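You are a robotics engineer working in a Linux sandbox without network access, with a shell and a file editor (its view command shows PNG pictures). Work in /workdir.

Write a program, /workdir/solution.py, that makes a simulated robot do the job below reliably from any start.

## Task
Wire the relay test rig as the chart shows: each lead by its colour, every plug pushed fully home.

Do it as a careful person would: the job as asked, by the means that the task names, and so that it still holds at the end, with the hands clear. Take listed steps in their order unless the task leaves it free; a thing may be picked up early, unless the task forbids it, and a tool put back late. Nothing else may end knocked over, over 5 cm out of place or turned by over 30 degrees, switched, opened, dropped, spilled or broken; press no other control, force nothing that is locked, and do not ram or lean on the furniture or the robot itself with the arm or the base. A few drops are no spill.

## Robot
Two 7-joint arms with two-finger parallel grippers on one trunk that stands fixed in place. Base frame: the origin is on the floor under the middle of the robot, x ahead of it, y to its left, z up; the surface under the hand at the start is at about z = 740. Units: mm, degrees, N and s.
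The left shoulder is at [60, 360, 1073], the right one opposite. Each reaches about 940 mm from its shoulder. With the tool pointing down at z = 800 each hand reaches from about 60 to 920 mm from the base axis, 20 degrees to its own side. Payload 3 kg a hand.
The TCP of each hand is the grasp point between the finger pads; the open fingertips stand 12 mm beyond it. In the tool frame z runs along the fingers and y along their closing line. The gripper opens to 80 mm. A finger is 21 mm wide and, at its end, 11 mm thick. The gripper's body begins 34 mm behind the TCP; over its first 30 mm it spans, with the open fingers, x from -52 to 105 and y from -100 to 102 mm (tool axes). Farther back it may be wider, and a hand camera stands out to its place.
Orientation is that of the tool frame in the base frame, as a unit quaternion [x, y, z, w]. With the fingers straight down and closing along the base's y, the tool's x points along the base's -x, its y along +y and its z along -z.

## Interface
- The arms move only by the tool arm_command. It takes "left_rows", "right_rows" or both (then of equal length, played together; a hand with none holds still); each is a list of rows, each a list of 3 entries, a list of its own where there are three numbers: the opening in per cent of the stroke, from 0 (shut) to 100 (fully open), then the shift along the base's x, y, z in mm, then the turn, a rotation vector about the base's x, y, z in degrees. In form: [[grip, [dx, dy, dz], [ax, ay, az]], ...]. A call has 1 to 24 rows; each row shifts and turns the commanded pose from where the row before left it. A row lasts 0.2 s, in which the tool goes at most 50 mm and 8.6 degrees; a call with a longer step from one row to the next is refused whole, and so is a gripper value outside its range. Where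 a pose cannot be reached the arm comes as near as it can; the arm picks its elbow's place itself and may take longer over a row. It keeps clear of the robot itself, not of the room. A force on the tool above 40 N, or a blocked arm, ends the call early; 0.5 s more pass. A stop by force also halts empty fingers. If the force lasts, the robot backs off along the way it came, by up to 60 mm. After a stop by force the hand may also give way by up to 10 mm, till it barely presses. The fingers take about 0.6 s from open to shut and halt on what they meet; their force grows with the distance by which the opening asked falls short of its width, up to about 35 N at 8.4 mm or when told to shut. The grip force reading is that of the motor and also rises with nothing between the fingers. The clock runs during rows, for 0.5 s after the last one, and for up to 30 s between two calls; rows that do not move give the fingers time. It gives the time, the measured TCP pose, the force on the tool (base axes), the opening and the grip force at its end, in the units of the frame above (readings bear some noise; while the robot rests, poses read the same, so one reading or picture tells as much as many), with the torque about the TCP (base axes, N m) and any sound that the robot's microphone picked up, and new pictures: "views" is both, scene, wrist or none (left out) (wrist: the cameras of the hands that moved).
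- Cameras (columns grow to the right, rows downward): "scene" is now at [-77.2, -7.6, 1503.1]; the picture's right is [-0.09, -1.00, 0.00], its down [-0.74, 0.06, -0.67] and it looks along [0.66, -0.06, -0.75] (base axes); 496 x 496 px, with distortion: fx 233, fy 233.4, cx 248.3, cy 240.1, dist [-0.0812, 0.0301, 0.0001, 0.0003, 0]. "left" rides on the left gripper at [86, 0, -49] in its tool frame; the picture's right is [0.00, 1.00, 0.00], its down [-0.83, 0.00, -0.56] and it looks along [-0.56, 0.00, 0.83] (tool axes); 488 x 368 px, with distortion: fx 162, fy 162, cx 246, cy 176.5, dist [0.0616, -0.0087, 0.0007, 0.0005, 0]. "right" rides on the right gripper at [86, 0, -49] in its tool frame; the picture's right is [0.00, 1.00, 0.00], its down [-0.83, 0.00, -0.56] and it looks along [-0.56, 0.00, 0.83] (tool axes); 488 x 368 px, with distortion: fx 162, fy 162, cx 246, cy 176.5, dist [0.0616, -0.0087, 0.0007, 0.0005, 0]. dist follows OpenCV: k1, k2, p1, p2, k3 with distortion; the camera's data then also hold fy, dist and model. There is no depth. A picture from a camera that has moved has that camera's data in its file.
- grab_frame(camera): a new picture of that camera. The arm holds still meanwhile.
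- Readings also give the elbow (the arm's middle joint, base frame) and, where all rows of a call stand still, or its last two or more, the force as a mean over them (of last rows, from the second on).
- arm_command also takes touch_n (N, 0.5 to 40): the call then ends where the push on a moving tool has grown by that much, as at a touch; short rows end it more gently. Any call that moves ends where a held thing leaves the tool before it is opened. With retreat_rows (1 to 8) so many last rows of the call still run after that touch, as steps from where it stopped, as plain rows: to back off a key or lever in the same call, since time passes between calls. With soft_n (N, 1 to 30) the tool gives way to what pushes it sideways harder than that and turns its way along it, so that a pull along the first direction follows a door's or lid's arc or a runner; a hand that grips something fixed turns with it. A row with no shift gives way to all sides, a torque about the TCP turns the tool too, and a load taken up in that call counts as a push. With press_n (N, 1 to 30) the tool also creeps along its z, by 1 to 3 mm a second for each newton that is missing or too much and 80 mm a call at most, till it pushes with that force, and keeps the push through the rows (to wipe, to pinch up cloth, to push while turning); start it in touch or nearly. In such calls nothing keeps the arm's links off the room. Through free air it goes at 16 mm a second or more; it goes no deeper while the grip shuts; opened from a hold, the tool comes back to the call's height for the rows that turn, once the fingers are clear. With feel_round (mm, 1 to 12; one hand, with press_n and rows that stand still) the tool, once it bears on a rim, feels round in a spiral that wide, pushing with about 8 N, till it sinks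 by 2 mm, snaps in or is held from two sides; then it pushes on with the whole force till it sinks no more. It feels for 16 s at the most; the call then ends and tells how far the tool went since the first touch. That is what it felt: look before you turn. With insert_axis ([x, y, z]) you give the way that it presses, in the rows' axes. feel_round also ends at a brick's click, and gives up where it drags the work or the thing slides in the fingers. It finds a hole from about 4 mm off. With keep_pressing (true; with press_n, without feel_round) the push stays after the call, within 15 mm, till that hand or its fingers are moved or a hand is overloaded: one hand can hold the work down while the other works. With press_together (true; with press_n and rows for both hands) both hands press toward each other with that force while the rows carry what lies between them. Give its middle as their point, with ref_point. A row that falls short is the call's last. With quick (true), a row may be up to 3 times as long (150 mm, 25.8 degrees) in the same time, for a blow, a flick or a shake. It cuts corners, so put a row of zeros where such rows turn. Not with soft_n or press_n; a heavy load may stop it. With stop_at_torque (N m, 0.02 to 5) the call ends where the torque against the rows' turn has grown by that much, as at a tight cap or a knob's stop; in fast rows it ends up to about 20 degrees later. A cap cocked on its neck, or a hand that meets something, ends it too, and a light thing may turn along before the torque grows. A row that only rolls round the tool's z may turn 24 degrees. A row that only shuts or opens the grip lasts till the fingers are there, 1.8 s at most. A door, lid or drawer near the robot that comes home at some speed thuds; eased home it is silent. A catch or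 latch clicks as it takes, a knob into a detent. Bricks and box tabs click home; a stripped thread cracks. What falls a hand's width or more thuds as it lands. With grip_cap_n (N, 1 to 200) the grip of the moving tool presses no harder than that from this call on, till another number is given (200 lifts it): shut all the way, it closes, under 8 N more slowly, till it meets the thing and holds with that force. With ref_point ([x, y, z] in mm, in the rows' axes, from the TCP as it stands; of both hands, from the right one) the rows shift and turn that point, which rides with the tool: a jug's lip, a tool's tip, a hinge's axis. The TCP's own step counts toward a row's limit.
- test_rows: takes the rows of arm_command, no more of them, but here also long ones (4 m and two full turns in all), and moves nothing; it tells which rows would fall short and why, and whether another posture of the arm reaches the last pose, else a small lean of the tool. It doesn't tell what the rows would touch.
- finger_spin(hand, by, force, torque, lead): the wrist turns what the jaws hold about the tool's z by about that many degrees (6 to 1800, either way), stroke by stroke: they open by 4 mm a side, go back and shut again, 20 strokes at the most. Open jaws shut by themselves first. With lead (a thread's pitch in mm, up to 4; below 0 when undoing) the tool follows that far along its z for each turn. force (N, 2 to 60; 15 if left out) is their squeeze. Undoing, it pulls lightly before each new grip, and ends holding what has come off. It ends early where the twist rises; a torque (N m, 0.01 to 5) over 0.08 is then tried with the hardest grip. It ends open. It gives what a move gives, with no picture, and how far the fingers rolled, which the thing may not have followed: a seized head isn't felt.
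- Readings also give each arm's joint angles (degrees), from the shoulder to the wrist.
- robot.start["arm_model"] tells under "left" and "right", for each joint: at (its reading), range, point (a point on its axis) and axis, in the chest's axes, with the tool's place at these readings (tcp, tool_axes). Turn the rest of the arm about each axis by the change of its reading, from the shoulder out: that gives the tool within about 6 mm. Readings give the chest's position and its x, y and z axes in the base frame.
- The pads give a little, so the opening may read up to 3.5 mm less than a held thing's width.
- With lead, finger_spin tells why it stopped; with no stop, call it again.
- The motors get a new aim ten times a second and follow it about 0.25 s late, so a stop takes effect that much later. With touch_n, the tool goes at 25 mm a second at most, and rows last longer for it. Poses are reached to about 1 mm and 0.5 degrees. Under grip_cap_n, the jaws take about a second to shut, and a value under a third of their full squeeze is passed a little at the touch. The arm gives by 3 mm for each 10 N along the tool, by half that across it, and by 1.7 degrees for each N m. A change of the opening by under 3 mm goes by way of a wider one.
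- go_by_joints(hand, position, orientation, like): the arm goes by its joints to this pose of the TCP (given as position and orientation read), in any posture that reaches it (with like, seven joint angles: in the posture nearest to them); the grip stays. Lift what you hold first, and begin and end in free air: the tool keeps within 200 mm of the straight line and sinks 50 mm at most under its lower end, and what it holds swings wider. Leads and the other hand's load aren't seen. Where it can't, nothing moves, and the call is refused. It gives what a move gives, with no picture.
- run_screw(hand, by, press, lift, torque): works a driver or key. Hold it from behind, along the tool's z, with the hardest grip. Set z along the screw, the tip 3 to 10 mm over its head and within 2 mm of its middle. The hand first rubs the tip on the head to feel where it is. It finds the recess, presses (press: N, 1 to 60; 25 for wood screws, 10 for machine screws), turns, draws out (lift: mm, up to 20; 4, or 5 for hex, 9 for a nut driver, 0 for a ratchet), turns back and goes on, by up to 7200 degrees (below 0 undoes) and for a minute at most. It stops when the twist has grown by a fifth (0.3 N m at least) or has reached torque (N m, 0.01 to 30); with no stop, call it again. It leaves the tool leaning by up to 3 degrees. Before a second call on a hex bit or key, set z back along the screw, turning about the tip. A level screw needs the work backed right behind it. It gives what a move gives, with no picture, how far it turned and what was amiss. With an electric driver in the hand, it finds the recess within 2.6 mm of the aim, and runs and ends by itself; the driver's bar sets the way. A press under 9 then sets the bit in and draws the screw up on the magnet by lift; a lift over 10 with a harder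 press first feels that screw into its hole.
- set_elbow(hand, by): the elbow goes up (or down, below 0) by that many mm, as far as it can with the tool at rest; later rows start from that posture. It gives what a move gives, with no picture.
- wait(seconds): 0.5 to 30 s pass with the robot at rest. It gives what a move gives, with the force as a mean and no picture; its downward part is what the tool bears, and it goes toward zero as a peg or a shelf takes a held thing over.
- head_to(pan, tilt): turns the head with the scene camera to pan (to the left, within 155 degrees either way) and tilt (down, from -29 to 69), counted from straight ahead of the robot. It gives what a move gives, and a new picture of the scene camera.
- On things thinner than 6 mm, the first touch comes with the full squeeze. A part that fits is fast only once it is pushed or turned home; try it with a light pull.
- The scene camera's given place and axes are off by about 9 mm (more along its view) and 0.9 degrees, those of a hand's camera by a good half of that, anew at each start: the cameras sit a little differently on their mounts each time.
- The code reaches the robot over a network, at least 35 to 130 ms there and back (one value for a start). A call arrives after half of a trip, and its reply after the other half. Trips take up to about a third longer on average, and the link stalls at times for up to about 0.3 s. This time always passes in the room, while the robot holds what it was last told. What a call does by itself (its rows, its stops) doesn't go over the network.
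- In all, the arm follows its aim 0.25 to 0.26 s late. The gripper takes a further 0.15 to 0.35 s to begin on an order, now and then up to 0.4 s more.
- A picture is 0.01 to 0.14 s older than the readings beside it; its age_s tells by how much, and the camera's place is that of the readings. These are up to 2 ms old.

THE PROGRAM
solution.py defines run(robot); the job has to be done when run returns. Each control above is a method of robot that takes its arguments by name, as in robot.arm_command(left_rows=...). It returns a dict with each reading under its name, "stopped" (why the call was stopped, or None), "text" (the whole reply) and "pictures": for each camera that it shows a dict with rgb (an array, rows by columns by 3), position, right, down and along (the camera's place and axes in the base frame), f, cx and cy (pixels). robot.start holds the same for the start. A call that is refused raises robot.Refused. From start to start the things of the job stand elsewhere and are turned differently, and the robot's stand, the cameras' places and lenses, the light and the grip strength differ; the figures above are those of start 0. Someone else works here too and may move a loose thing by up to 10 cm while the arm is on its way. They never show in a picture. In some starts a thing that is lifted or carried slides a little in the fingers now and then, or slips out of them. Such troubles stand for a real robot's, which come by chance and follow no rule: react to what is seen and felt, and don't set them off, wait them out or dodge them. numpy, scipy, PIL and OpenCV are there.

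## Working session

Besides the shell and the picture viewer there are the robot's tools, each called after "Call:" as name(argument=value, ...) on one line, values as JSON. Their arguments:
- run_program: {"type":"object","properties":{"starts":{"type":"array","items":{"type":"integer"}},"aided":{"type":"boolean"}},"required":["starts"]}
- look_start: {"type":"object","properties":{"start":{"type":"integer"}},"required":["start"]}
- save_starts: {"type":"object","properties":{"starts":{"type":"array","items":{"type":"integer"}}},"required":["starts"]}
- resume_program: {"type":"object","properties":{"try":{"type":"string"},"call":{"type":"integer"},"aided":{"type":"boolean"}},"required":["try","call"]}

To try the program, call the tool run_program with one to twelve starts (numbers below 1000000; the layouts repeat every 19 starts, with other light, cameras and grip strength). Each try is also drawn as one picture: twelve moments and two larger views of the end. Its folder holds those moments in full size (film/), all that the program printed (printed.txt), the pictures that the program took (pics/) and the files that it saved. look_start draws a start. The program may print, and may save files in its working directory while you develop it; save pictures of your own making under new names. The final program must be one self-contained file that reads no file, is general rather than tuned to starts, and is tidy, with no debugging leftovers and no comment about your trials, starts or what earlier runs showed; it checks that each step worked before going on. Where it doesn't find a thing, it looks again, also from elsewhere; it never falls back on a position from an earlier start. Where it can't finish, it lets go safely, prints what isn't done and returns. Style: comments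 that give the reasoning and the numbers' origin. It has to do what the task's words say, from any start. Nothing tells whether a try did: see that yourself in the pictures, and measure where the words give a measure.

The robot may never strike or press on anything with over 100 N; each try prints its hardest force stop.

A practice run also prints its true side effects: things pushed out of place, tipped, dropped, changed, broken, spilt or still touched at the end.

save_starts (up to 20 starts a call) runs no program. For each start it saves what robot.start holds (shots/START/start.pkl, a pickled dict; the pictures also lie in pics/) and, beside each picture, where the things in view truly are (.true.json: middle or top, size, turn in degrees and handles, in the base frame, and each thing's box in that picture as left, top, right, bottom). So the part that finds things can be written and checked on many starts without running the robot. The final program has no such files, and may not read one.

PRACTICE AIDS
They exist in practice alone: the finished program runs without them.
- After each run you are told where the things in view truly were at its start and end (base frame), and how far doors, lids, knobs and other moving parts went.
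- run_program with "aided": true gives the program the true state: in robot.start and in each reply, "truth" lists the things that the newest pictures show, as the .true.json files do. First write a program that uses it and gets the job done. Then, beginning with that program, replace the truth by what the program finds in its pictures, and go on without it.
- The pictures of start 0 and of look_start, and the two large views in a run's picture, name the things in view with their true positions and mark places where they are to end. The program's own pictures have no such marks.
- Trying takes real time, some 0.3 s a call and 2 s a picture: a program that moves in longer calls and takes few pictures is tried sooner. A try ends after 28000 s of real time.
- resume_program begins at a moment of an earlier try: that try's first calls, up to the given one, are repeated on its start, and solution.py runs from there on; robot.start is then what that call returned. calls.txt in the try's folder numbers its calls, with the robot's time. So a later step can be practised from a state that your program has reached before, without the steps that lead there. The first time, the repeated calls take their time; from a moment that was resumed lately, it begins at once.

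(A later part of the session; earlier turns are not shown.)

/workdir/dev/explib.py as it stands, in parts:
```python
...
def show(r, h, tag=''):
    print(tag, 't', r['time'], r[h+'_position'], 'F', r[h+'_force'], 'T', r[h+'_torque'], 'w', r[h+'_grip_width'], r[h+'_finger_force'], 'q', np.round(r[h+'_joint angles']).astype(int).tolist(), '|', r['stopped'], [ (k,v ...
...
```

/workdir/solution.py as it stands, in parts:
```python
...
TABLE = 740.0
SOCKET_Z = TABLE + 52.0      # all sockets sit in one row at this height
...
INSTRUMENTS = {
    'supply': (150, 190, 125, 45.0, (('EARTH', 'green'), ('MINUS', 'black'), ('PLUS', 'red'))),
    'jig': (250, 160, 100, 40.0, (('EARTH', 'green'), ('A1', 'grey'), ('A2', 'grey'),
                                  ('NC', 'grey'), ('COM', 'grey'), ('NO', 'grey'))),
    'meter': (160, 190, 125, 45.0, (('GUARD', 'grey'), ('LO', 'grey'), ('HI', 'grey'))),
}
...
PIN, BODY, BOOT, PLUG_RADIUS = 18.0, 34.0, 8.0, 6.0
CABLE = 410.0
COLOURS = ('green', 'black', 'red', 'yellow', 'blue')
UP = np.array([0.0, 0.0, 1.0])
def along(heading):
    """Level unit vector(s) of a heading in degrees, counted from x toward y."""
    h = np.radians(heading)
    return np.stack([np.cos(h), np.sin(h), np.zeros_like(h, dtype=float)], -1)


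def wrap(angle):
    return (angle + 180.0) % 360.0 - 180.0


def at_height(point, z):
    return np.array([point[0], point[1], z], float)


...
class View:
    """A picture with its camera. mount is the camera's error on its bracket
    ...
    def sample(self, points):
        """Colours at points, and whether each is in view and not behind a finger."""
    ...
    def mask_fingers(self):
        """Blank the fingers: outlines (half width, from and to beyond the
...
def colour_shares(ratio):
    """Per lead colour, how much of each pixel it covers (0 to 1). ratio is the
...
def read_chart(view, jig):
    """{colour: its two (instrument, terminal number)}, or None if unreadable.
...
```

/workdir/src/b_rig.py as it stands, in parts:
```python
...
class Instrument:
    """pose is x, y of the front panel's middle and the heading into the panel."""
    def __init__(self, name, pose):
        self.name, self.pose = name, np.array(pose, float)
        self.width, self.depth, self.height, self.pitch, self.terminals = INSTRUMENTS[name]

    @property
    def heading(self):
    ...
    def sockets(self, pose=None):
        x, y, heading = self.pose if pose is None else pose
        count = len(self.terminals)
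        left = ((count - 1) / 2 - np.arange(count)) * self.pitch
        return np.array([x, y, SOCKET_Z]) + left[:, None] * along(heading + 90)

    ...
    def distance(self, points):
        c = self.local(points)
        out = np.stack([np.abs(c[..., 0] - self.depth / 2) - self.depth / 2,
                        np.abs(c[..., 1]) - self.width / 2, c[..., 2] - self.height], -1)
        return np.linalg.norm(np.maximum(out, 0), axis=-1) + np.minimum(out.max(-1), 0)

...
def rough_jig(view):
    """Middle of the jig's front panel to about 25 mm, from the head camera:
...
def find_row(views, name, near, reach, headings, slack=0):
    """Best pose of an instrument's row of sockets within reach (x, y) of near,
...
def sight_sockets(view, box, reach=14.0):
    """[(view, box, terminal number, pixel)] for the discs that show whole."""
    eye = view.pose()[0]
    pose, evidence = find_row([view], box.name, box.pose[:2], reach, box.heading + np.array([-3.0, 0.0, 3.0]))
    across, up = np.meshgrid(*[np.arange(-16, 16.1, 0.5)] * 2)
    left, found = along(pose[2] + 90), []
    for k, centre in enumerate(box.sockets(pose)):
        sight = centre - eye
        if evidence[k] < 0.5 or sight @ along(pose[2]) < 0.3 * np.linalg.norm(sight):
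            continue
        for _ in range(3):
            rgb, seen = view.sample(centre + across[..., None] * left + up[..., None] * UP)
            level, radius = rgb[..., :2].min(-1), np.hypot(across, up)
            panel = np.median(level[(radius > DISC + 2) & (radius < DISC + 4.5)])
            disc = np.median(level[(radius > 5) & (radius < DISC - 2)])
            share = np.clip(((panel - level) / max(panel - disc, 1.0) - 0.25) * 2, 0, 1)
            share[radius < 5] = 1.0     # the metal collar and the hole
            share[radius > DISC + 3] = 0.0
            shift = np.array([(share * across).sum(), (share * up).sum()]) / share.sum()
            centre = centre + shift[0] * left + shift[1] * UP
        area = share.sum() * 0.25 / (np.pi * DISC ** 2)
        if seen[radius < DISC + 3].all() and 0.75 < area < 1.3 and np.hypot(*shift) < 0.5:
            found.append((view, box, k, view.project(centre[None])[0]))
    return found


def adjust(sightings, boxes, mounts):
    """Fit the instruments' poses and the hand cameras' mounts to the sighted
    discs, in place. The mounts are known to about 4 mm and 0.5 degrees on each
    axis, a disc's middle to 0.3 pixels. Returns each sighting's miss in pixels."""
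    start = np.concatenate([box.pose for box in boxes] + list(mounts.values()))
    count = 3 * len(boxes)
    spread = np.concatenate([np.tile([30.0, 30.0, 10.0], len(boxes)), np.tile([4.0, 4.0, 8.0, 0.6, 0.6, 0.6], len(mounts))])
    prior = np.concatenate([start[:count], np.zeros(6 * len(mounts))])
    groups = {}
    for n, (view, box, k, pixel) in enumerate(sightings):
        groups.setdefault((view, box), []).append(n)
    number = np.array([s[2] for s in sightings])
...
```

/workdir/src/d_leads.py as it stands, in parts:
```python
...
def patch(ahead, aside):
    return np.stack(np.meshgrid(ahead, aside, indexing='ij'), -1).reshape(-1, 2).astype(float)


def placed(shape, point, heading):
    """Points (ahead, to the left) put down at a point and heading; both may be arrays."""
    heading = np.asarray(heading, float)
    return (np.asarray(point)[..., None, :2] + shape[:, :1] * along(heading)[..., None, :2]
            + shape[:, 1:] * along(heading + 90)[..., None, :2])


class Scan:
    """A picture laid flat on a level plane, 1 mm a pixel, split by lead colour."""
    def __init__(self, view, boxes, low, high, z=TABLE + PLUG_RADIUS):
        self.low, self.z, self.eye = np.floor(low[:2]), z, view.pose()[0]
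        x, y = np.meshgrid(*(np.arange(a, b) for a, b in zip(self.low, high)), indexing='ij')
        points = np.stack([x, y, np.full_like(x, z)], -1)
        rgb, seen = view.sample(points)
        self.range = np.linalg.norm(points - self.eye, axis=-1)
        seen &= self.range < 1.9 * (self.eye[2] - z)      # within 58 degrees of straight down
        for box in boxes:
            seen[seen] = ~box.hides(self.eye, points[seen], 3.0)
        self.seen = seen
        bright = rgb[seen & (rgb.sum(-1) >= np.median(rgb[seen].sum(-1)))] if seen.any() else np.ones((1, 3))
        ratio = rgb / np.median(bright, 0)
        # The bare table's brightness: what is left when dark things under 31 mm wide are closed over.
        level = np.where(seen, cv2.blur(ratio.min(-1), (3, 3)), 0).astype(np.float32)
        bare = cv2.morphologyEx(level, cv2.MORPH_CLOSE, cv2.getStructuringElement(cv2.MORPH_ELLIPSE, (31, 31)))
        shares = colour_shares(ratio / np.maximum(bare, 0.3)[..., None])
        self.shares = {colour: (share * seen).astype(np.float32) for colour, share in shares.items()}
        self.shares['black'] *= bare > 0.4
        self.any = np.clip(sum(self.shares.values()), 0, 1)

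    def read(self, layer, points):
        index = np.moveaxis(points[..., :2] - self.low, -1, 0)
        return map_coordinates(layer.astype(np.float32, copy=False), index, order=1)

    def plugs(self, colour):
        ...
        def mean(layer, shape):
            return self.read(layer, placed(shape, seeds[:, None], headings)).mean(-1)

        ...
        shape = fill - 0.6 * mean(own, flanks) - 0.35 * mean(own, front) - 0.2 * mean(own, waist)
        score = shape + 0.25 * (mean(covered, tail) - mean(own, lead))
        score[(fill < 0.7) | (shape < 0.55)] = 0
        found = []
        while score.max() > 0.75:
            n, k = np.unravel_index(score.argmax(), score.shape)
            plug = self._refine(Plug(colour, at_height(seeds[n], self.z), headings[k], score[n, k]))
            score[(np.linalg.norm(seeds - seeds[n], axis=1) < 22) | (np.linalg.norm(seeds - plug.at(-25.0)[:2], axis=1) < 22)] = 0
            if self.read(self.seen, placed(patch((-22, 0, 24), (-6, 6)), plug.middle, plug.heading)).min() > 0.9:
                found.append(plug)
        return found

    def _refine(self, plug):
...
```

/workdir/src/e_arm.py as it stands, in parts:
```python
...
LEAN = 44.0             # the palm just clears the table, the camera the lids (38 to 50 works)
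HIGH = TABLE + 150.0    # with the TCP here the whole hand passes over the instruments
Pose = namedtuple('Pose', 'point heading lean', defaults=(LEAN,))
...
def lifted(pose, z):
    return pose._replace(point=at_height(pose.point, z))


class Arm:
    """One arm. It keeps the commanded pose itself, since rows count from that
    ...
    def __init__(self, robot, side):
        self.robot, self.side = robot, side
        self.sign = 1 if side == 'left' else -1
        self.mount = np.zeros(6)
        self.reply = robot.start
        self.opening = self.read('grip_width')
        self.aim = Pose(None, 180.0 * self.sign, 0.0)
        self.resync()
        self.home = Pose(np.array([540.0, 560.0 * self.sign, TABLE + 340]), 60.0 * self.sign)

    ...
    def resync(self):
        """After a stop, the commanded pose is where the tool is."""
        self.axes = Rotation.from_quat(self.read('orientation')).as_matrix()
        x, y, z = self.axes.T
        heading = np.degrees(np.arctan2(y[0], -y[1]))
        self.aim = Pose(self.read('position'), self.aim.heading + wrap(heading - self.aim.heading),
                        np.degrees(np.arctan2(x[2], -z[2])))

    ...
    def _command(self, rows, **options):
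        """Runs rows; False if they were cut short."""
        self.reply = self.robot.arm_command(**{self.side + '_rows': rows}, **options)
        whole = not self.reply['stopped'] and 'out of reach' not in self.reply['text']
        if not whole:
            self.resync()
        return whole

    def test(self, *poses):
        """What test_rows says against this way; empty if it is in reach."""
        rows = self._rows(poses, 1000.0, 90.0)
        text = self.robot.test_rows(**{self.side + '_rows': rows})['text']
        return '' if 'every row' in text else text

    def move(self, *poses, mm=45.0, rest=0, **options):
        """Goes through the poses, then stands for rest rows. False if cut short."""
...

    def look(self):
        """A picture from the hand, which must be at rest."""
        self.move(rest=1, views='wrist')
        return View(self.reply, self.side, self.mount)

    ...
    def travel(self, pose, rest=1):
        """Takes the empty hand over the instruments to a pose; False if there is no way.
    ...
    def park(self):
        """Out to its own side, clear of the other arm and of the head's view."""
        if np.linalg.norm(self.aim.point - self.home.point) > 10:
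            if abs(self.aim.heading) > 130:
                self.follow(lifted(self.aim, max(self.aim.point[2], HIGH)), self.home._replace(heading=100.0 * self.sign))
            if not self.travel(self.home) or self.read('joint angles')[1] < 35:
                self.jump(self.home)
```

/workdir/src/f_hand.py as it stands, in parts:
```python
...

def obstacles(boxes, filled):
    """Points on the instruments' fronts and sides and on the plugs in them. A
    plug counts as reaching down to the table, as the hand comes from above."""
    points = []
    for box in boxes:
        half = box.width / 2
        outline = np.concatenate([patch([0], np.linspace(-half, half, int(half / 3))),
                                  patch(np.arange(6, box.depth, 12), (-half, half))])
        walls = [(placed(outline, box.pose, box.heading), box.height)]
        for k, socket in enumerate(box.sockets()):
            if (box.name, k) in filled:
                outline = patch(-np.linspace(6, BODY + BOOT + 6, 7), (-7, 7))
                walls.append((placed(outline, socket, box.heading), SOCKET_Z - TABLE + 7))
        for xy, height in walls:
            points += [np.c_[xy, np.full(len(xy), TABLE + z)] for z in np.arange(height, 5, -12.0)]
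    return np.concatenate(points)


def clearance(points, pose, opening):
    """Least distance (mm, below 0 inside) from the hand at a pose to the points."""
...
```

```bash
cd /workdir/src && python3 - <<'EOF'
import re
def sub(f,a,b):
    s=open(f).read(); assert a in s,(f,a); open(f,'w').write(s.replace(a,b))
sub('b_rig.py','''discs, in place. The mounts are known to about 4 mm and 0.5 degrees on each
    axis, a disc's middle to 0.3 pixels. Returns each sighting's miss in pixels."""''',
'''discs, in place. A mount is known to about 4 mm (8 along the view) and 0.6
    degrees, a disc's middle to 0.3 pixels. Returns each sighting's miss in pixels."""''')
sub('b_rig.py','''        self.width, self.depth, self.height, self.pitch, self.terminals = INSTRUMENTS[name]
''','''        self.width, self.depth, self.height, self.pitch, self.terminals = INSTRUMENTS[name]
        self.filled = {}     # terminal number: colour of the plug in it
''')
sub('b_rig.py',"if evidence[k] < 0.5 or sight","if k in box.filled or evidence[k] < 0.5 or sight")
sub('f_hand.py','def obstacles(boxes, filled):','def obstacles(boxes):')
sub('f_hand.py','if (box.name, k) in filled:','if k in box.filled:')
sub('d_leads.py','''        self.seen = seen
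''','''        seen = seen.astype(np.uint8)
        for box in boxes:
            for socket in box.sockets()[list(box.filled)]:     # plugs in sockets hide the table, too
                outline = placed(patch((0, -BODY - BOOT - 4), (-11, 11)), socket, box.heading) - self.eye[:2]
                outline = self.eye[:2] + outline * (self.eye[2] - z) / (self.eye[2] - SOCKET_Z) - self.low
                cv2.fillConvexPoly(seen, cv2.convexHull(outline[:, ::-1].round().astype(np.int32)), 0)
        self.seen = seen = seen > 0
''')
sub('d_leads.py','''            if self.read(self.seen, placed(patch((-22, 0, 24), (-6, 6)), plug.middle, plug.heading)).min() > 0.9:
                found.append(plug)
        return found
''','''            if self.shows(plug):
                found.append(plug)
        return found

    def shows(self, plug):
        return self.read(self.seen, placed(patch((-22, 0, 24), (-6, 6)), plug.middle, plug.heading)).min() > 0.9
''')
sub('d_leads.py','''        self.range = np.linalg.norm(points - self.eye, axis=-1)
        seen &= self.range < 1.9 * (self.eye[2] - z)      # within 58 degrees of straight down
''','''        seen &= np.linalg.norm(points - self.eye, axis=-1) < 1.9 * (self.eye[2] - z)    # within 58 degrees of straight down
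''')
open('d_leads.py','a').write('''

class Bench:
    """The newest view of every spot in front of the instruments, and the loose plugs there."""

    def __init__(self, boxes):
        self.boxes = boxes
        self.middle = np.mean([box.pose[:2] for box in boxes], 0)
        self.low, size = np.floor(self.middle - (400, 680)), (520, 1360)
        self.high = self.low + size
        self.shares = {colour: np.full(size, 0.03, np.float32) for colour in COLOURS}     # unseen isn't quite free
        self.plugs = {colour: [] for colour in COLOURS}

    def loose(self, colour):
        """How many plugs of this lead are not in a socket."""
        return 2 - sum(list(box.filled.values()).count(colour) for box in self.boxes)

    def update(self, view, radius=450.0):
        """Takes in a picture; returns the plugs that it shows."""
        eye = view.pose()[0][:2]
        low, high = np.maximum(np.floor(eye - radius), self.low), np.minimum(np.floor(eye + radius), self.high)
        if (high - low).min() < 40:
            return []
        scan = Scan(view, self.boxes, low, high)
        window = tuple(slice(int(a), int(b)) for a, b in zip(low - self.low, high - self.low))
        shown = []
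        for colour in COLOURS:
            self.shares[colour][window][scan.seen] = scan.shares[colour][scan.seen]
            new = scan.plugs(colour) if self.loose(colour) else []
            old = [p for p in self.plugs[colour]
                   if not scan.shows(p) and all(np.linalg.norm(p.middle - q.middle) > 30 for q in new)]
            # A plug fits by 1 or more; two strands of a lead side by side come to 0.9 at most.
            self.plugs[colour] = sorted(new + old, key=lambda p: p.fit < 0.92)[:self.loose(colour)]
            shown += [p for p in self.plugs[colour] if any(p is q for q in new)]
        return shown

    def others(self, colour, points):
        """How much the leads of other colours cover the points."""
        layer = np.minimum(sum(share for c, share in self.shares.items() if c != colour), 1)
        return map_coordinates(layer, np.moveaxis(points[..., :2] - self.low, -1, 0), order=1, cval=0.1)


def plug_profile(view, colour, origin, heading, ahead):
    """A plug's colour sampled on a level plane through origin, along a line
    and 5 mm to each side: an array of len(ahead) by 21."""
    wide = np.arange(-40, 40.1, 0.5)
    points = placed(patch(ahead, wide), origin, heading)
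    rgb, seen = view.sample(np.c_[points, np.full(len(points), origin[2])])
    pale = rgb[seen & (rgb.sum(-1) >= np.percentile(rgb[seen].sum(-1), 70))] if seen.any() else np.ones((1, 3))
    share = colour_shares(rgb / np.median(pale, 0))[colour].reshape(len(ahead), -1)
    return share[:, np.abs(wide) <= 10]
''')
sub('e_arm.py','''    def look(self):''','''    def settle(self, pose):
        """Takes out what the joints' friction leaves of the way to a pose."""
        for _ in range(3):
            miss = pose.point - self.read('position')
            if np.abs(miss).max() < 0.7 or not self.move(self.aim._replace(point=self.aim.point + miss), rest=1):
                break

    def press(self, way, force, rest, **options):
        """Pushes along a way with a force, for so many rows."""
        self.move(rest=rest, press_n=force, insert_axis=way.tolist(), **options)
        self.resync()

    def set_grip(self, opening):
        self.opening = opening
        return self.move(rest=2)

    def strain(self, points, headings):
        """0 well within reach of the leaning hand, rising toward the limits,
        infinite beyond them. It is only for choosing: test_rows has the last word."""
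        t = np.radians(LEAN)
        wrist = points - 230 * (along(headings) * np.sin(t) - UP * np.cos(t)) - (60, 360 * self.sign, 1073)
        stretch = (np.linalg.norm(wrist, axis=-1) - 745) / 55           # the arm is straight at 810
        turn = self.sign * wrap(headings - np.degrees(np.arctan2(wrist[..., 1], wrist[..., 0])))
        folded = np.clip((320 - np.linalg.norm(wrist[..., :2], axis=-1)) / 80, 0, None) * (np.abs(turn) < 55)
        twisted = np.clip((-45 - turn) / 30, 0, 1) + np.clip((turn - 150) / 30, 0, 1)     # joint 7 nears its end
        return np.where(stretch > 1, np.inf, np.maximum(stretch, 0) + folded + twisted)

    def look(self):''')
sub('e_arm.py','''        whole = not self.reply['stopped']''','''        self.heard += self.reply.get('heard', '')
        whole = not self.reply['stopped']''')
sub('e_arm.py','''        self.reply = robot.start
''','''        self.reply, self.heard = robot.start, ''
''')
EOF
cat > g_job.py <<'EOF'

# ---------------------------------------------------------------------------
# Grips
# ---------------------------------------------------------------------------
GRIP_Z = TABLE + 16.7       # TCP height at which the leaning fingertips just miss the table
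CARRY_Z = TABLE + 95.0      # the fingers pass over the plugs that are in their sockets
STAND_OFF = 105.0           # from this far before its panel the camera sees a socket well
SHOULDER = 23.0             # from the TCP to the shoulder: the fingers end 7 mm short of the panel
# Ways to hold a plug: its heading less the hand's, then the opening, where on the
# body the TCP goes, and the widths that tell of a good hold. Only the first one
# can plug in. The palm is 200 mm wide, so a plug that lies along a panel is taken
# from corner to corner instead, pin and lead passing beside the fingertips, and is
# laid down again where there is room.
HOLDS = {0: (22.0, BODY / 2 - SHOULDER, (11.3, 15.0)), 180: (22.0, 0.0, (10.5, 18.0)),
         **{turn: (54.0, -2.0, (24.0, 42.0)) for turn in (70, -70, 110, -110)}}
Socket = namedtuple('Socket', 'box number')
Grip = namedtuple('Grip', 'plug arm turn pose socket cost')


def grip_pose(middle, heading, turn):
    return Pose(at_height(middle + HOLDS[turn][1] * along(heading), GRIP_Z), heading - turn)


def socket_pose(socket, distance, z):
    point = socket.box.sockets()[socket.number] - distance * along(socket.box.heading)
    return Pose(at_height(point, z), socket.box.heading)


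def clutter(bench, colour, middles, headings, turn):
    """How badly other leads are in the way of a hold: about 1 for a lead under a fingertip."""
    opening, offset, _ = HOLDS[turn]
    headings = np.asarray(headings, float)
    tcp = middles + offset * along(headings)
    finger = patch(np.linspace(-9, 9, 7), np.linspace(7, opening / 2 + 13, 8))
    body = patch(np.linspace(-20, 30, 18), (-8, 0, 8))
    under = [bench.others(colour, placed(finger * (1, side), tcp, headings - turn)).mean(-1) for side in (1, -1)]
    return 6 * (under[0] + under[1]) + 8 * bench.others(colour, placed(body, middles, headings)).mean(-1)


def held_shoulder(view, colour, drop):
    """How far the shoulder of a plug held in line stands before the TCP, and how
    far to its left; None if no plug shows there. drop is its depth under the TCP."""
    heading = np.degrees(np.arctan2(view.axes[0, 1], -view.axes[1, 1]))
    ahead = np.arange(10, 40, 0.5)
    share = plug_profile(view, colour, view.tcp - drop * UP, heading, ahead)
    filled = share[:, 13:28].mean(1) > 0.7
    if not filled[8:14].all() or filled.all():
        return None
    end = 8 + np.argmin(filled[8:])
    cut = share[end - 6:end - 2].mean(0)
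    return ahead[end], cut @ np.arange(-10, 10.1, 0.5) / cut.sum()


# ---------------------------------------------------------------------------
# The job
# ---------------------------------------------------------------------------
class Job:
    def __init__(self, robot):
        self.robot = robot
        self.arms = [Arm(robot, side) for side in ('left', 'right')]
        self.boxes, self.wiring, self.bench = [], None, None
        self.setbacks = []      # grips that came to nothing
        self.current = None     # colour of the lead in work

    def use(self, arm):
        """The arms share the space before the panels, so they take turns."""
        for other in self.arms:
            if other is not arm:
                other.park()

    def look_from(self, arm, *poses):
        """A picture from the first of the poses that the arm gets to, or None."""
        self.use(arm)
        for pose in poses:
            if arm.travel(pose):
                return arm.look()
        return None

    # -- Finding things ------------------------------------------------------
    def find_jig(self):
        front = rough_jig(View(self.robot.start, 'scene', np.zeros(6)))
        for arm in self.arms:
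            arm.park()
        for pan, tilt in ((0, 48), (0, 38), (20, 48), (-20, 48)):
            if front is None:
                front = rough_jig(View(self.robot.head_to(pan=pan, tilt=tilt), 'scene', np.zeros(6)))
        return front

    def find_instruments(self, front, back):
        """Sights the sockets with both hands from three sides each, which also
        tells how the cameras sit. back moves the lookouts away from the panels."""
        views = []
        for arm in reversed(self.arms):
            for dx, dy, heading in ((-160, 130, 80), (-160, -10, 60), (-130, 20, -20)):
                point = at_height(front + (dx - back, dy * arm.sign), HIGH + 10 + abs(back))
                views.append(self.look_from(arm, Pose(point, heading * arm.sign)))
        views = [view for view in views if view]
        boxes = []
        # The supply stands about 240 mm to the left of the jig, the meter as far to its right.
        for name, dy in (('jig', 0), ('supply', 240), ('meter', -240)):
            near = boxes[0].pose[:2] + (0, dy) if boxes else front
            pose, evidence = find_row(views, name, near, np.array([80.0, 70.0]) + abs(back), np.arange(-35, 36, 2.5), slack=2)
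            say(name, pose, evidence)
            if np.sort(evidence)[1] < 0.5:
                return False
            boxes.append(Instrument(name, pose))
        for _ in range(2):
            sightings = [s for view in views for box in boxes for s in sight_sockets(view, box)]
            if {s[1] for s in sightings} != set(boxes):
                return False
            misses = adjust(sightings, boxes, {arm.side: arm.mount for arm in self.arms})
        say('survey', len(misses), 'median %.2f max %.2f' % (np.median(misses), misses.max()), [b.pose for b in boxes], [a.mount for a in self.arms])
        if np.percentile(misses, 80) > 1.0:      # something was moved meanwhile
            return False
        self.boxes, self.bench = boxes, Bench(boxes)
        for view in views:
            view.mask_fingers()
            self.bench.update(view)
        return True

    def read_wiring(self):
        jig = self.boxes[0]
        for arm, dx, dy, z in ((0, -20, 30, 340), (0, -70, 60, 320), (1, -20, -30, 340), (1, -90, -60, 360)):
            view = self.look_from(self.arms[arm], Pose(at_height(jig.pose[:2] + (dx, dy), TABLE + z), 0.0, 80.0))
            chart = view and read_chart(view, jig)
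            if chart:
                named = {box.name: box for box in self.boxes}
                self.wiring = {colour: [Socket(named[name], k) for name, k in ends] for colour, ends in chart.items()}
                say(chart)
                return True
        return False

    def overview(self, arm, shift=(0, 0, 0)):
        """Looks over the arm's half of the bench."""
        point = at_height(self.bench.middle + (-175, 150 * arm.sign), HIGH + 50) + np.multiply(shift, (1, arm.sign, 1))
        view = self.look_from(arm, *(Pose(point, heading * arm.sign, 32.0) for heading in (25, 60, 90)))
        if view:
            self.bench.update(view)

    def resight(self, view, socket):
        """Brings an instrument's pose up to date; False if this socket didn't show."""
        sightings = sight_sockets(view, socket.box)
        if socket.number not in [s[2] for s in sightings]:
            return False
        before = socket.box.pose.copy()
        misses = adjust(sightings, [socket.box], {})
        say('  resight', socket.box.name, len(sightings), socket.box.pose - before, misses)
        return True

    # -- Choosing ------------------------------------------------------------
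    def empty(self, colour):
        return [socket for socket in self.wiring[colour] if socket.number not in socket.box.filled]

    def socket_for(self, plug):
        """A lead's left end goes to its left socket, so that it needn't be turned round."""
        empty = self.empty(plug.colour)
        twins = [p for p in self.bench.plugs[plug.colour] if p is not plug]
        left = plug.middle[1] > twins[0].middle[1] if twins else plug.heading > 0
        return empty[0 if left else -1]

    def can_plug(self, arm, socket):
        pose = socket_pose(socket, SHOULDER, SOCKET_Z)
        return arm.strain(pose.point, pose.heading) < np.inf

    def grip(self, plug, arm, turn, walls):
        """This hold on a plug with what speaks against it, or None if it can't be done."""
        pose = grip_pose(plug.middle, plug.heading, turn)
        pose = pose._replace(heading=wrap(pose.heading - 20 * arm.sign) + 20 * arm.sign)
        strain = float(arm.strain(pose.point, pose.heading))
        room = clearance(walls, pose, HOLDS[turn][0])
        if strain == np.inf or room < 3:
            return None
        socket = self.socket_for(plug)
        cost = strain + float(clutter(self.bench, plug.colour, plug.middle, plug.heading, turn)) + max(10 - room, 0) / 10
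        cost += 0.0 if turn == 0 and self.can_plug(arm, socket) else 1.0 if turn in (0, 180) else 1.3
        for old in self.setbacks:
            if old.plug.colour == plug.colour and np.linalg.norm(old.plug.middle - plug.middle) < 20:
                cost += 1.5 if (old.arm, old.turn) == (arm, turn) else 0.3
        return Grip(plug, arm, turn, pose, socket, cost)

    def choose(self):
        """The next grip. Leads near the panels go first, since the plugs in the
        sockets will later bar the way to them, and a lead once begun is finished."""
        walls, ranked = obstacles(self.boxes), []
        for colour, plugs in self.bench.plugs.items():
            for plug in plugs:
                grips = [g for arm in self.arms for turn in HOLDS if (g := self.grip(plug, arm, turn, walls))]
                if not grips:
                    continue
                best = min(grips, key=lambda g: g.cost)
                gap = min(box.distance(p.middle) for box in self.boxes for p in plugs)
                pulled = (best.socket.box.sockets()[best.socket.number] - plug.middle) @ along(plug.heading)
                urgency = max(170 - gap, 0) / 50 + 1.5 * (colour == self.current) + np.clip(pulled / 500, -0.4, 0.2)
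                ranked.append((best.cost - urgency + 2 * (plug.fit < 0.92), best))
        say('  ranked', [(g.plug.colour[:3], round(g.plug.middle[1]), g.arm.side[0], g.turn, round(g.cost, 1), round(float(r), 1)) for r, g in sorted(ranked, key=lambda r: r[0])])
        return min(ranked, key=lambda r: r[0])[1] if ranked else None

    def route(self, start, end):
        """Poses from one spot to another with a plug in the hand: low, so that the
        lead stays on the table, but over the instruments where they are in the way."""
        walls = obstacles(self.boxes)
        end = end._replace(heading=start.heading + wrap(end.heading - start.heading))
        a, b = lifted(start, CARRY_Z), lifted(end, CARRY_Z)
        between = (Pose(*(p + t * (q - p) for p, q in zip(a, b))) for t in np.linspace(0.05, 0.95, 19))
        need = min(12.0, clearance(walls, a, 40.0), clearance(walls, b, 40.0))
        if all(clearance(walls, pose, 40.0) >= need for pose in between):
            return [a, b, end]
        return [lifted(start, HIGH), lifted(end, HIGH), end]

    def free_spot(self, grip, before=()):
        """The way to a free spot from which the plug can be taken in line and plugged in."""
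        plug, bench, walls = grip.plug, self.bench, obstacles(self.boxes)
        # The table's edge is at least 250 mm before the panels.
        x, y, heading = (a.ravel() for a in np.meshgrid(np.arange(-210, -50, 10.0), np.arange(-440, 441, 12.0),
                                                        np.arange(-105, 106, 15.0)))
        spots = np.c_[x + bench.middle[0], y + bench.middle[1], np.full(len(x), GRIP_Z)]
        target = grip.socket.box.sockets()[grip.socket.number]
        turned = wrap(heading - plug.heading)
        # The stiff lead swings a plug back that is turned much.
        cost = (np.linalg.norm(spots - plug.middle, axis=1) / 250 + (turned / 65) ** 2
                + np.linalg.norm(spots - target, axis=1) / 500 + np.abs(heading) / 300)
        cost += grip.arm.strain(spots, grip.pose.heading + turned)
        cost += 2 * np.min([arm.strain(spots, heading) + np.inf * 0 ** 0 if not self.can_plug(arm, grip.socket)
                            else arm.strain(spots, heading) for arm in self.arms], 0)
        cost[np.linalg.norm(spots - plug.middle, axis=1) + np.abs(turned) < 45] = np.inf
        for socket in self.wiring[plug.colour]:
            if socket.number in socket.box.filled:
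                cost[np.linalg.norm(spots - socket_pose(socket, BODY + BOOT, GRIP_Z).point, axis=1) > CABLE - 30] = np.inf
        for old in self.setbacks:
            cost += 0.5 * (np.linalg.norm(spots - old.plug.middle, axis=1) < 30)
        keep = np.flatnonzero(cost < np.inf)
        for turn, weight in ((0, 3.0), (grip.turn, 1.0)):
            cost[keep] += weight * clutter(bench, plug.colour, spots[keep], heading[keep], turn)
        refused = []
        for n in keep[np.argsort(cost[keep])]:
            pose = grip_pose(spots[n], heading[n], grip.turn)
            if (any(np.linalg.norm(spots[n] - spots[m]) + abs(heading[n] - heading[m]) < 60 for m in refused)
                    or any(clearance(walls, grip_pose(spots[n], heading[n] + swing, 0), HOLDS[0][0]) < 14
                           for swing in (0, -turned[n] / 3))
                    or clearance(walls, pose, HOLDS[grip.turn][0]) < 8):
                continue
            way = self.route(before[-1] if before else grip.arm.aim, pose)
            if not grip.arm.test(*before, *way):
                say('  spot', spots[n], heading[n], 'cost %.1f' % cost[n])
                return way
            refused.append(n)
            if len(refused) == 8:
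                break
        return None

    # -- Handling ------------------------------------------------------------
    def sight_plug(self, grip, radius):
        """The same grip on the plug as a new picture shows it; None if it is gone or worse off."""
        shown = [p for p in self.bench.update(grip.arm.look(), radius)
                 if p.colour == grip.plug.colour and np.linalg.norm(p.middle - grip.plug.middle) < 40
                 and abs(wrap(p.heading - grip.plug.heading)) < 40]
        new = self.grip(shown[0], grip.arm, grip.turn, obstacles(self.boxes)) if shown else None
        say('  sighted', [(p.middle, round(p.heading), round(p.fit, 2)) for p in shown], new and round(new.cost, 2))
        if not new or new.cost > grip.cost + 1:
            return None
        return new._replace(pose=new.pose._replace(heading=grip.pose.heading + wrap(new.pose.heading - grip.pose.heading)))

    def approach(self, grip):
        """Brings the open fingers just over a plug, looking twice on the way in case it was moved."""
        arm = grip.arm
        self.use(arm)
        arm.opening = HOLDS[grip.turn][0]
        hover = grip.pose._replace(point=at_height(grip.pose.point - 25 * along(grip.pose.heading), HIGH))
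        grip = arm.travel(hover) and self.sight_plug(grip, 450.0)
        if not grip or arm.test(lifted(grip.pose, HIGH), grip.pose):
            return None
        if not arm.move(lifted(grip.pose, HIGH), lifted(grip.pose, GRIP_Z + 35), mm=35, rest=1):
            return None
        return self.sight_plug(grip, 130.0)

    def take(self, grip):
        """Grips the plug and lifts it. Returns the TCP's height at the grip, or None."""
        arm, (opening, _, (narrow, wide)) = grip.arm, HOLDS[grip.turn]
        over = lifted(grip.pose, GRIP_Z + 14)
        if not arm.move(over, mm=12, rest=1):
            return None
        arm.settle(over)
        arm.move(arm.aim._replace(point=arm.aim.point - 14 * UP), mm=4, rest=1, touch_n=3.5)
        height = arm.read('position')[2]
        say('  down', arm.read('position') - grip.pose.point, arm.read('force'))
        if height > GRIP_Z + 6:      # on top of a plug
            return None
        arm.set_grip(0.0)
        say('  shut', arm.read('grip_width'), arm.read('finger_force'), arm.read('force'), arm.read('position') - grip.pose.point)
        if narrow < arm.read('grip_width') < wide:
            self.bench.plugs[grip.plug.colour] = [p for p in self.bench.plugs[grip.plug.colour] if p is not grip.plug]
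            if arm.move(lifted(arm.aim, GRIP_Z + 30), mm=12) and narrow < arm.read('grip_width') < wide:
                return height
            self.set_down(arm, opening)
        else:
            arm.set_grip(opening)
        return None

    def set_down(self, arm, opening):
        """Lowers the hand till it or its load touches, and opens it."""
        if arm.aim.point[2] > GRIP_Z + 25:
            arm.move(lifted(arm.aim, GRIP_Z + 25), mm=20)
        arm.move(lifted(arm.aim, GRIP_Z + 0.5), mm=5, touch_n=3.5)
        arm.set_grip(opening)

    def plug_in(self, grip, drop):
        """From before the socket: finds the hole and pushes the plug home. True once it is in."""
        arm, socket, colour = grip.arm, grip.socket, grip.plug.colour
        for rise in (0.0, 4.5, -4.5):
            view = arm.look()
            held = held_shoulder(view, colour, drop)
            say('  held', held, arm.read('grip_width'), TRUTH(arm, colour))
            if not held or not SHOULDER - 4.5 < held[0] < SHOULDER + 7 or not self.resight(view, socket):
                return False
            shoulder, way = held[0], along(socket.box.heading)

            def pose(depth):
                return socket_pose(socket, shoulder + PIN - depth, SOCKET_Z + drop + rise)

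            def depth():
                return (arm.read('position') - pose(0).point) @ way

            arm.heard = ''
            if arm.move(pose(-22), pose(-5), mm=18, rest=1):
                arm.settle(pose(-5))
                say('  before', arm.read('position') - pose(-5).point, TRUTH(arm, colour), socket.box.sockets()[socket.number])
                arm.move(arm.aim._replace(point=arm.aim.point + 10 * way), mm=1.5, touch_n=3.0)
                say('  touch %.1f' % depth(), arm.read('position') - pose(depth()).point)
                arm.press(way, 10.0, 5, feel_round=5.0)
                say('  felt %.1f' % depth(), arm.read('position') - pose(depth()).point, arm.heard)
                if depth() > 6 and self.push_home(arm, way, depth):
                    return True
            if not 11 < arm.read('grip_width') < 15:
                return False
            arm.move(arm.aim._replace(point=arm.aim.point - 30 * way), mm=8)
            arm.move(socket_pose(socket, STAND_OFF, CARRY_Z), mm=25, rest=1)
        return False

    def push_home(self, arm, way, depth):
        """The spring pin takes about 8 N; the lightest instrument slides at 15."""
        for force in (10.0, 12.0, 13.5):
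            arm.press(way, force, 8)
            say('  pushed %.1f' % depth(), arm.read('force'), arm.heard)
            if 'snap' in arm.heard:
                return True
        return depth() > PIN - 2

    def handle(self, grip):
        """One plug: into its socket if it can be held in line, else to a better spot."""
        say('%.0f' % grip.arm.reply['time'], 'GRIP', grip.plug.colour, grip.plug.middle, round(grip.plug.heading), grip.arm.side, grip.turn, grip.socket.box.name, grip.socket.number)
        arm, opening = grip.arm, HOLDS[grip.turn][0]
        grip = self.approach(grip)
        if not grip:
            return False
        socket = grip.socket
        way = self.route(grip.pose, socket_pose(socket, STAND_OFF, CARRY_Z))
        direct = grip.turn == 0 and not arm.test(grip.pose, *way, socket_pose(socket, SHOULDER - 4, SOCKET_Z + 10))
        if not direct:
            way = self.free_spot(grip, [grip.pose])
        height = way and self.take(grip)
        if not height:
            return False
        self.current = grip.plug.colour
        carried = arm.move(*way[:-1], mm=32, rest=1)
        if carried and direct:
            if self.plug_in(grip, height - TABLE - PLUG_RADIUS - 0.5):
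                socket.box.filled[socket.number] = grip.plug.colour
                arm.set_grip(opening)
                arm.move(socket_pose(socket, SHOULDER + 15, SOCKET_Z + 28), socket_pose(socket, 62, CARRY_Z), mm=15, rest=1)
                arm.look()
                say('  IN', TRUTH(arm, grip.plug.colour))
                return True
            way = self.free_spot(grip._replace(plug=grip.plug._replace(middle=arm.aim.point, heading=arm.aim.heading),
                                               pose=arm.aim))
            if way:
                arm.move(*way[:-1], mm=32)
        if arm.read('grip_width') > 2:
            self.set_down(arm, opening)
        else:
            arm.set_grip(opening)
        return carried and not direct

    def wire(self):
        searches = 0
        for _ in range(45):
            if not any(self.empty(colour) for colour in COLOURS):
                return
            grip = self.choose()
            if grip:
                if not self.handle(grip):
                    say('  SETBACK')
                    self.setbacks.append(grip)
                self.overview(grip.arm)
            elif searches < 4:
                say('SEARCH')
                for arm in self.arms:
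                    self.overview(arm, ((0, 0, 0), (-40, 170, 0), (60, -130, -30), (-70, 0, -30))[searches])
                searches += 1
            else:
                return

    def run(self):
        front = self.find_jig()
        if front is None or not any(self.find_instruments(front, back) for back in (0, 30, -20)):
            return ['the instruments were not found']
        if not self.read_wiring():
            return ['the chart could not be read']
        self.wire()
        return [f'no {colour} plug in {s.box.name} {s.box.terminals[s.number][0]}' for colour in COLOURS for s in self.empty(colour)]


def run(robot):
    job = Job(robot)
    undone = job.run()
    for arm in job.arms:
        arm.park()
    print('Not done: ' + '; '.join(undone) if undone else 'The rig is wired as the chart shows.')
EOF
python3 - <<'EOF'
s=open('g_job.py').read()
a=s.index("        cost += 2 * np.min([arm.strain(spots, heading) + np.inf"); b=s.index("        cost[np.linalg.norm(spots - plug.middle, axis=1) + np.abs")
s=s[:a]+"        able = [arm for arm in self.arms if self.can_plug(arm, grip.socket)] or self.arms\n        cost += 2 * np.min([arm.strain(spots, heading) for arm in able], 0)\n"+s[b:]
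open('g_job.py','w').write(s)
EOF
cat > ../dev/rec.py <<'EOF'

import pickle,time,traceback
class Rec:
    def __init__(s,r): s.r=r; s.log=[]; s.start=r.start; s.Refused=r.Refused; s.n=0
    def __getattr__(s,n):
        f=getattr(s.r,n)
        def g(**k):
            s.n+=1
            try: rep=f(**k)
            except s.Refused as e:
                say('    refused',n,np.round(k.get('position',0)),str(e)[:100]); raise
            if n!='test_rows':
                rep['call']=(s.n,n,k); s.log.append(rep)
                st=rep['stopped'] or ''
                if (st and 'as much as was asked' not in st and 'it sank' not in st) or 'out of reach' in rep['text']: say('    !',n,st[:110],[l[:160] for l in rep['text'].split('\n') if 'reach' in l])
                if rep.get('heard','snap')!='snap': say('    heard',rep['heard'])
            elif 'every row' not in rep['text']: say('    ?',rep['text'][28:150])
            return rep
        return g
LOGF=open('q.txt','w'); REC=[]
def say(*a): print('[%d]'%(REC[0].n if REC else 0),*a,file=LOGF,flush=True)
def TRUTH(arm,colour):
    p=arm.read('position'); T=[t for t in arm.reply.get('truth',[]) if t['name']==colour+' banana plug']
    if not T: return ''
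    t=min(T,key=lambda t:np.linalg.norm(t['centre']-p)); d=t['centre']-p; h=arm.aim.heading
    return 'true',t['centre'],np.array([d@along(h)+8,d@along(h+90),d[2]]),t.get('tilt')
np.set_printoptions(precision=1,suppress=True,linewidth=200,legacy='1.25')
_run=run
def run(robot):
    r=Rec(robot); REC.append(r)
    try: _run(r)
    except Exception: say(traceback.format_exc()); print('CRASH')
    pickle.dump(r.log,open('log.pkl','wb'))
EOF
cat > ../dev/build.sh <<'EOF'
#!/bin/bash
cd /workdir
if [ "$1" = final ]; then cat src/*.py | grep -v '^ *say(' > solution.py; else cat src/*.py dev/rec.py $1 > solution.py; fi
python3 -m py_compile solution.py && wc -l solution.py
EOF
chmod +x ../dev/build.sh; ../dev/build.sh; python3 -c "import numpy,sys;print(numpy.__version__,sys.version)"; python3 -m pyflakes ../solution.py
```

```text
1151 solution.py
2.3.5 3.13.15 (main, Aug  5 2026, 12:25:43) [GCC 15.3.0]
python3.13: No module named pyflakes
```

Call:
run_program(starts=[0], aided=true)

```text
start 0: the program ran to its end; ended at 1381 s after 968 calls; force stops 0; side effects: none; picture: runs/015_start0/film.png
truly, at the start (base frame, mm): red test lead middle [428.0, 120.0, 744.0]; red banana plug middle [442.0, 355.0, 746.0], turned -1.0 degrees; red banana plug middle [369.0, -106.0, 746.0], turned -29.0 degrees; blue test lead middle [420.0, 104.0, 743.0]; blue banana plug middle [389.0, 334.0, 746.0], turned 8.0 degrees; blue banana plug middle [411.0, -130.0, 746.0], turned 175.0 degrees; green test lead middle [440.0, -40.0, 742.0]; green banana plug middle [456.0, 196.0, 746.0], turned -159.0 degrees; green banana plug middle [423.0, -277.0, 746.0], turned 144.0 degrees; yellow test lead middle [490.0, 22.0, 742.0]; yellow banana plug middle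 [490.0, 259.0, 746.0], turned -153.0 degrees; yellow banana plug middle [489.0, -215.0, 746.0], turned 130.0 degrees; black test lead middle [522.0, 90.0, 742.0]; black banana plug middle [521.0, 327.0, 746.0], turned -20.0 degrees; black banana plug middle [524.0, -147.0, 746.0], turned 13.0 degrees; bench supply middle [673.0, 270.0, 802.0], turned -92.0 degrees
truly, at the end (base frame, mm): red test lead middle [491.0, 111.0, 773.0]; red banana plug middle [569.0, 229.0, 792.0], turned -91.0 degrees; red banana plug middle [596.0, 97.0, 792.0], turned 91.0 degrees; blue test lead middle [491.0, -57.0, 771.0]; blue banana plug middle [587.0, -62.0, 792.0], turned -100.0 degrees; blue banana plug middle [555.0, -194.0, 792.0], turned -97.0 degrees; green test lead middle [457.0, 186.0, 761.0]; green banana plug middle [572.0, 319.0, 792.0], turned 90.0 degrees; green banana plug middle [527.0, 102.0, 750.0], turned 77.0 degrees; yellow test lead middle [454.0, -115.0, 765.0]; yellow banana plug middle [589.0, -23.0, 792.0], turned 74.0 degrees; yellow banana plug middle [551.0, -239.0, 792.0], turned -113.0 degrees; black test lead middle [467.0, 155.0, 763.0]; black banana plug middle [570.0, 274.0, 792.0], turned 89.0 degrees; black banana plug middle [591.0, 57.0, 792.0], turned -94.0 degrees; bench supply middle [673.0, 271.0, 802.0], turned -92.0 degrees
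Not done: no green plug in jig EARTH
```

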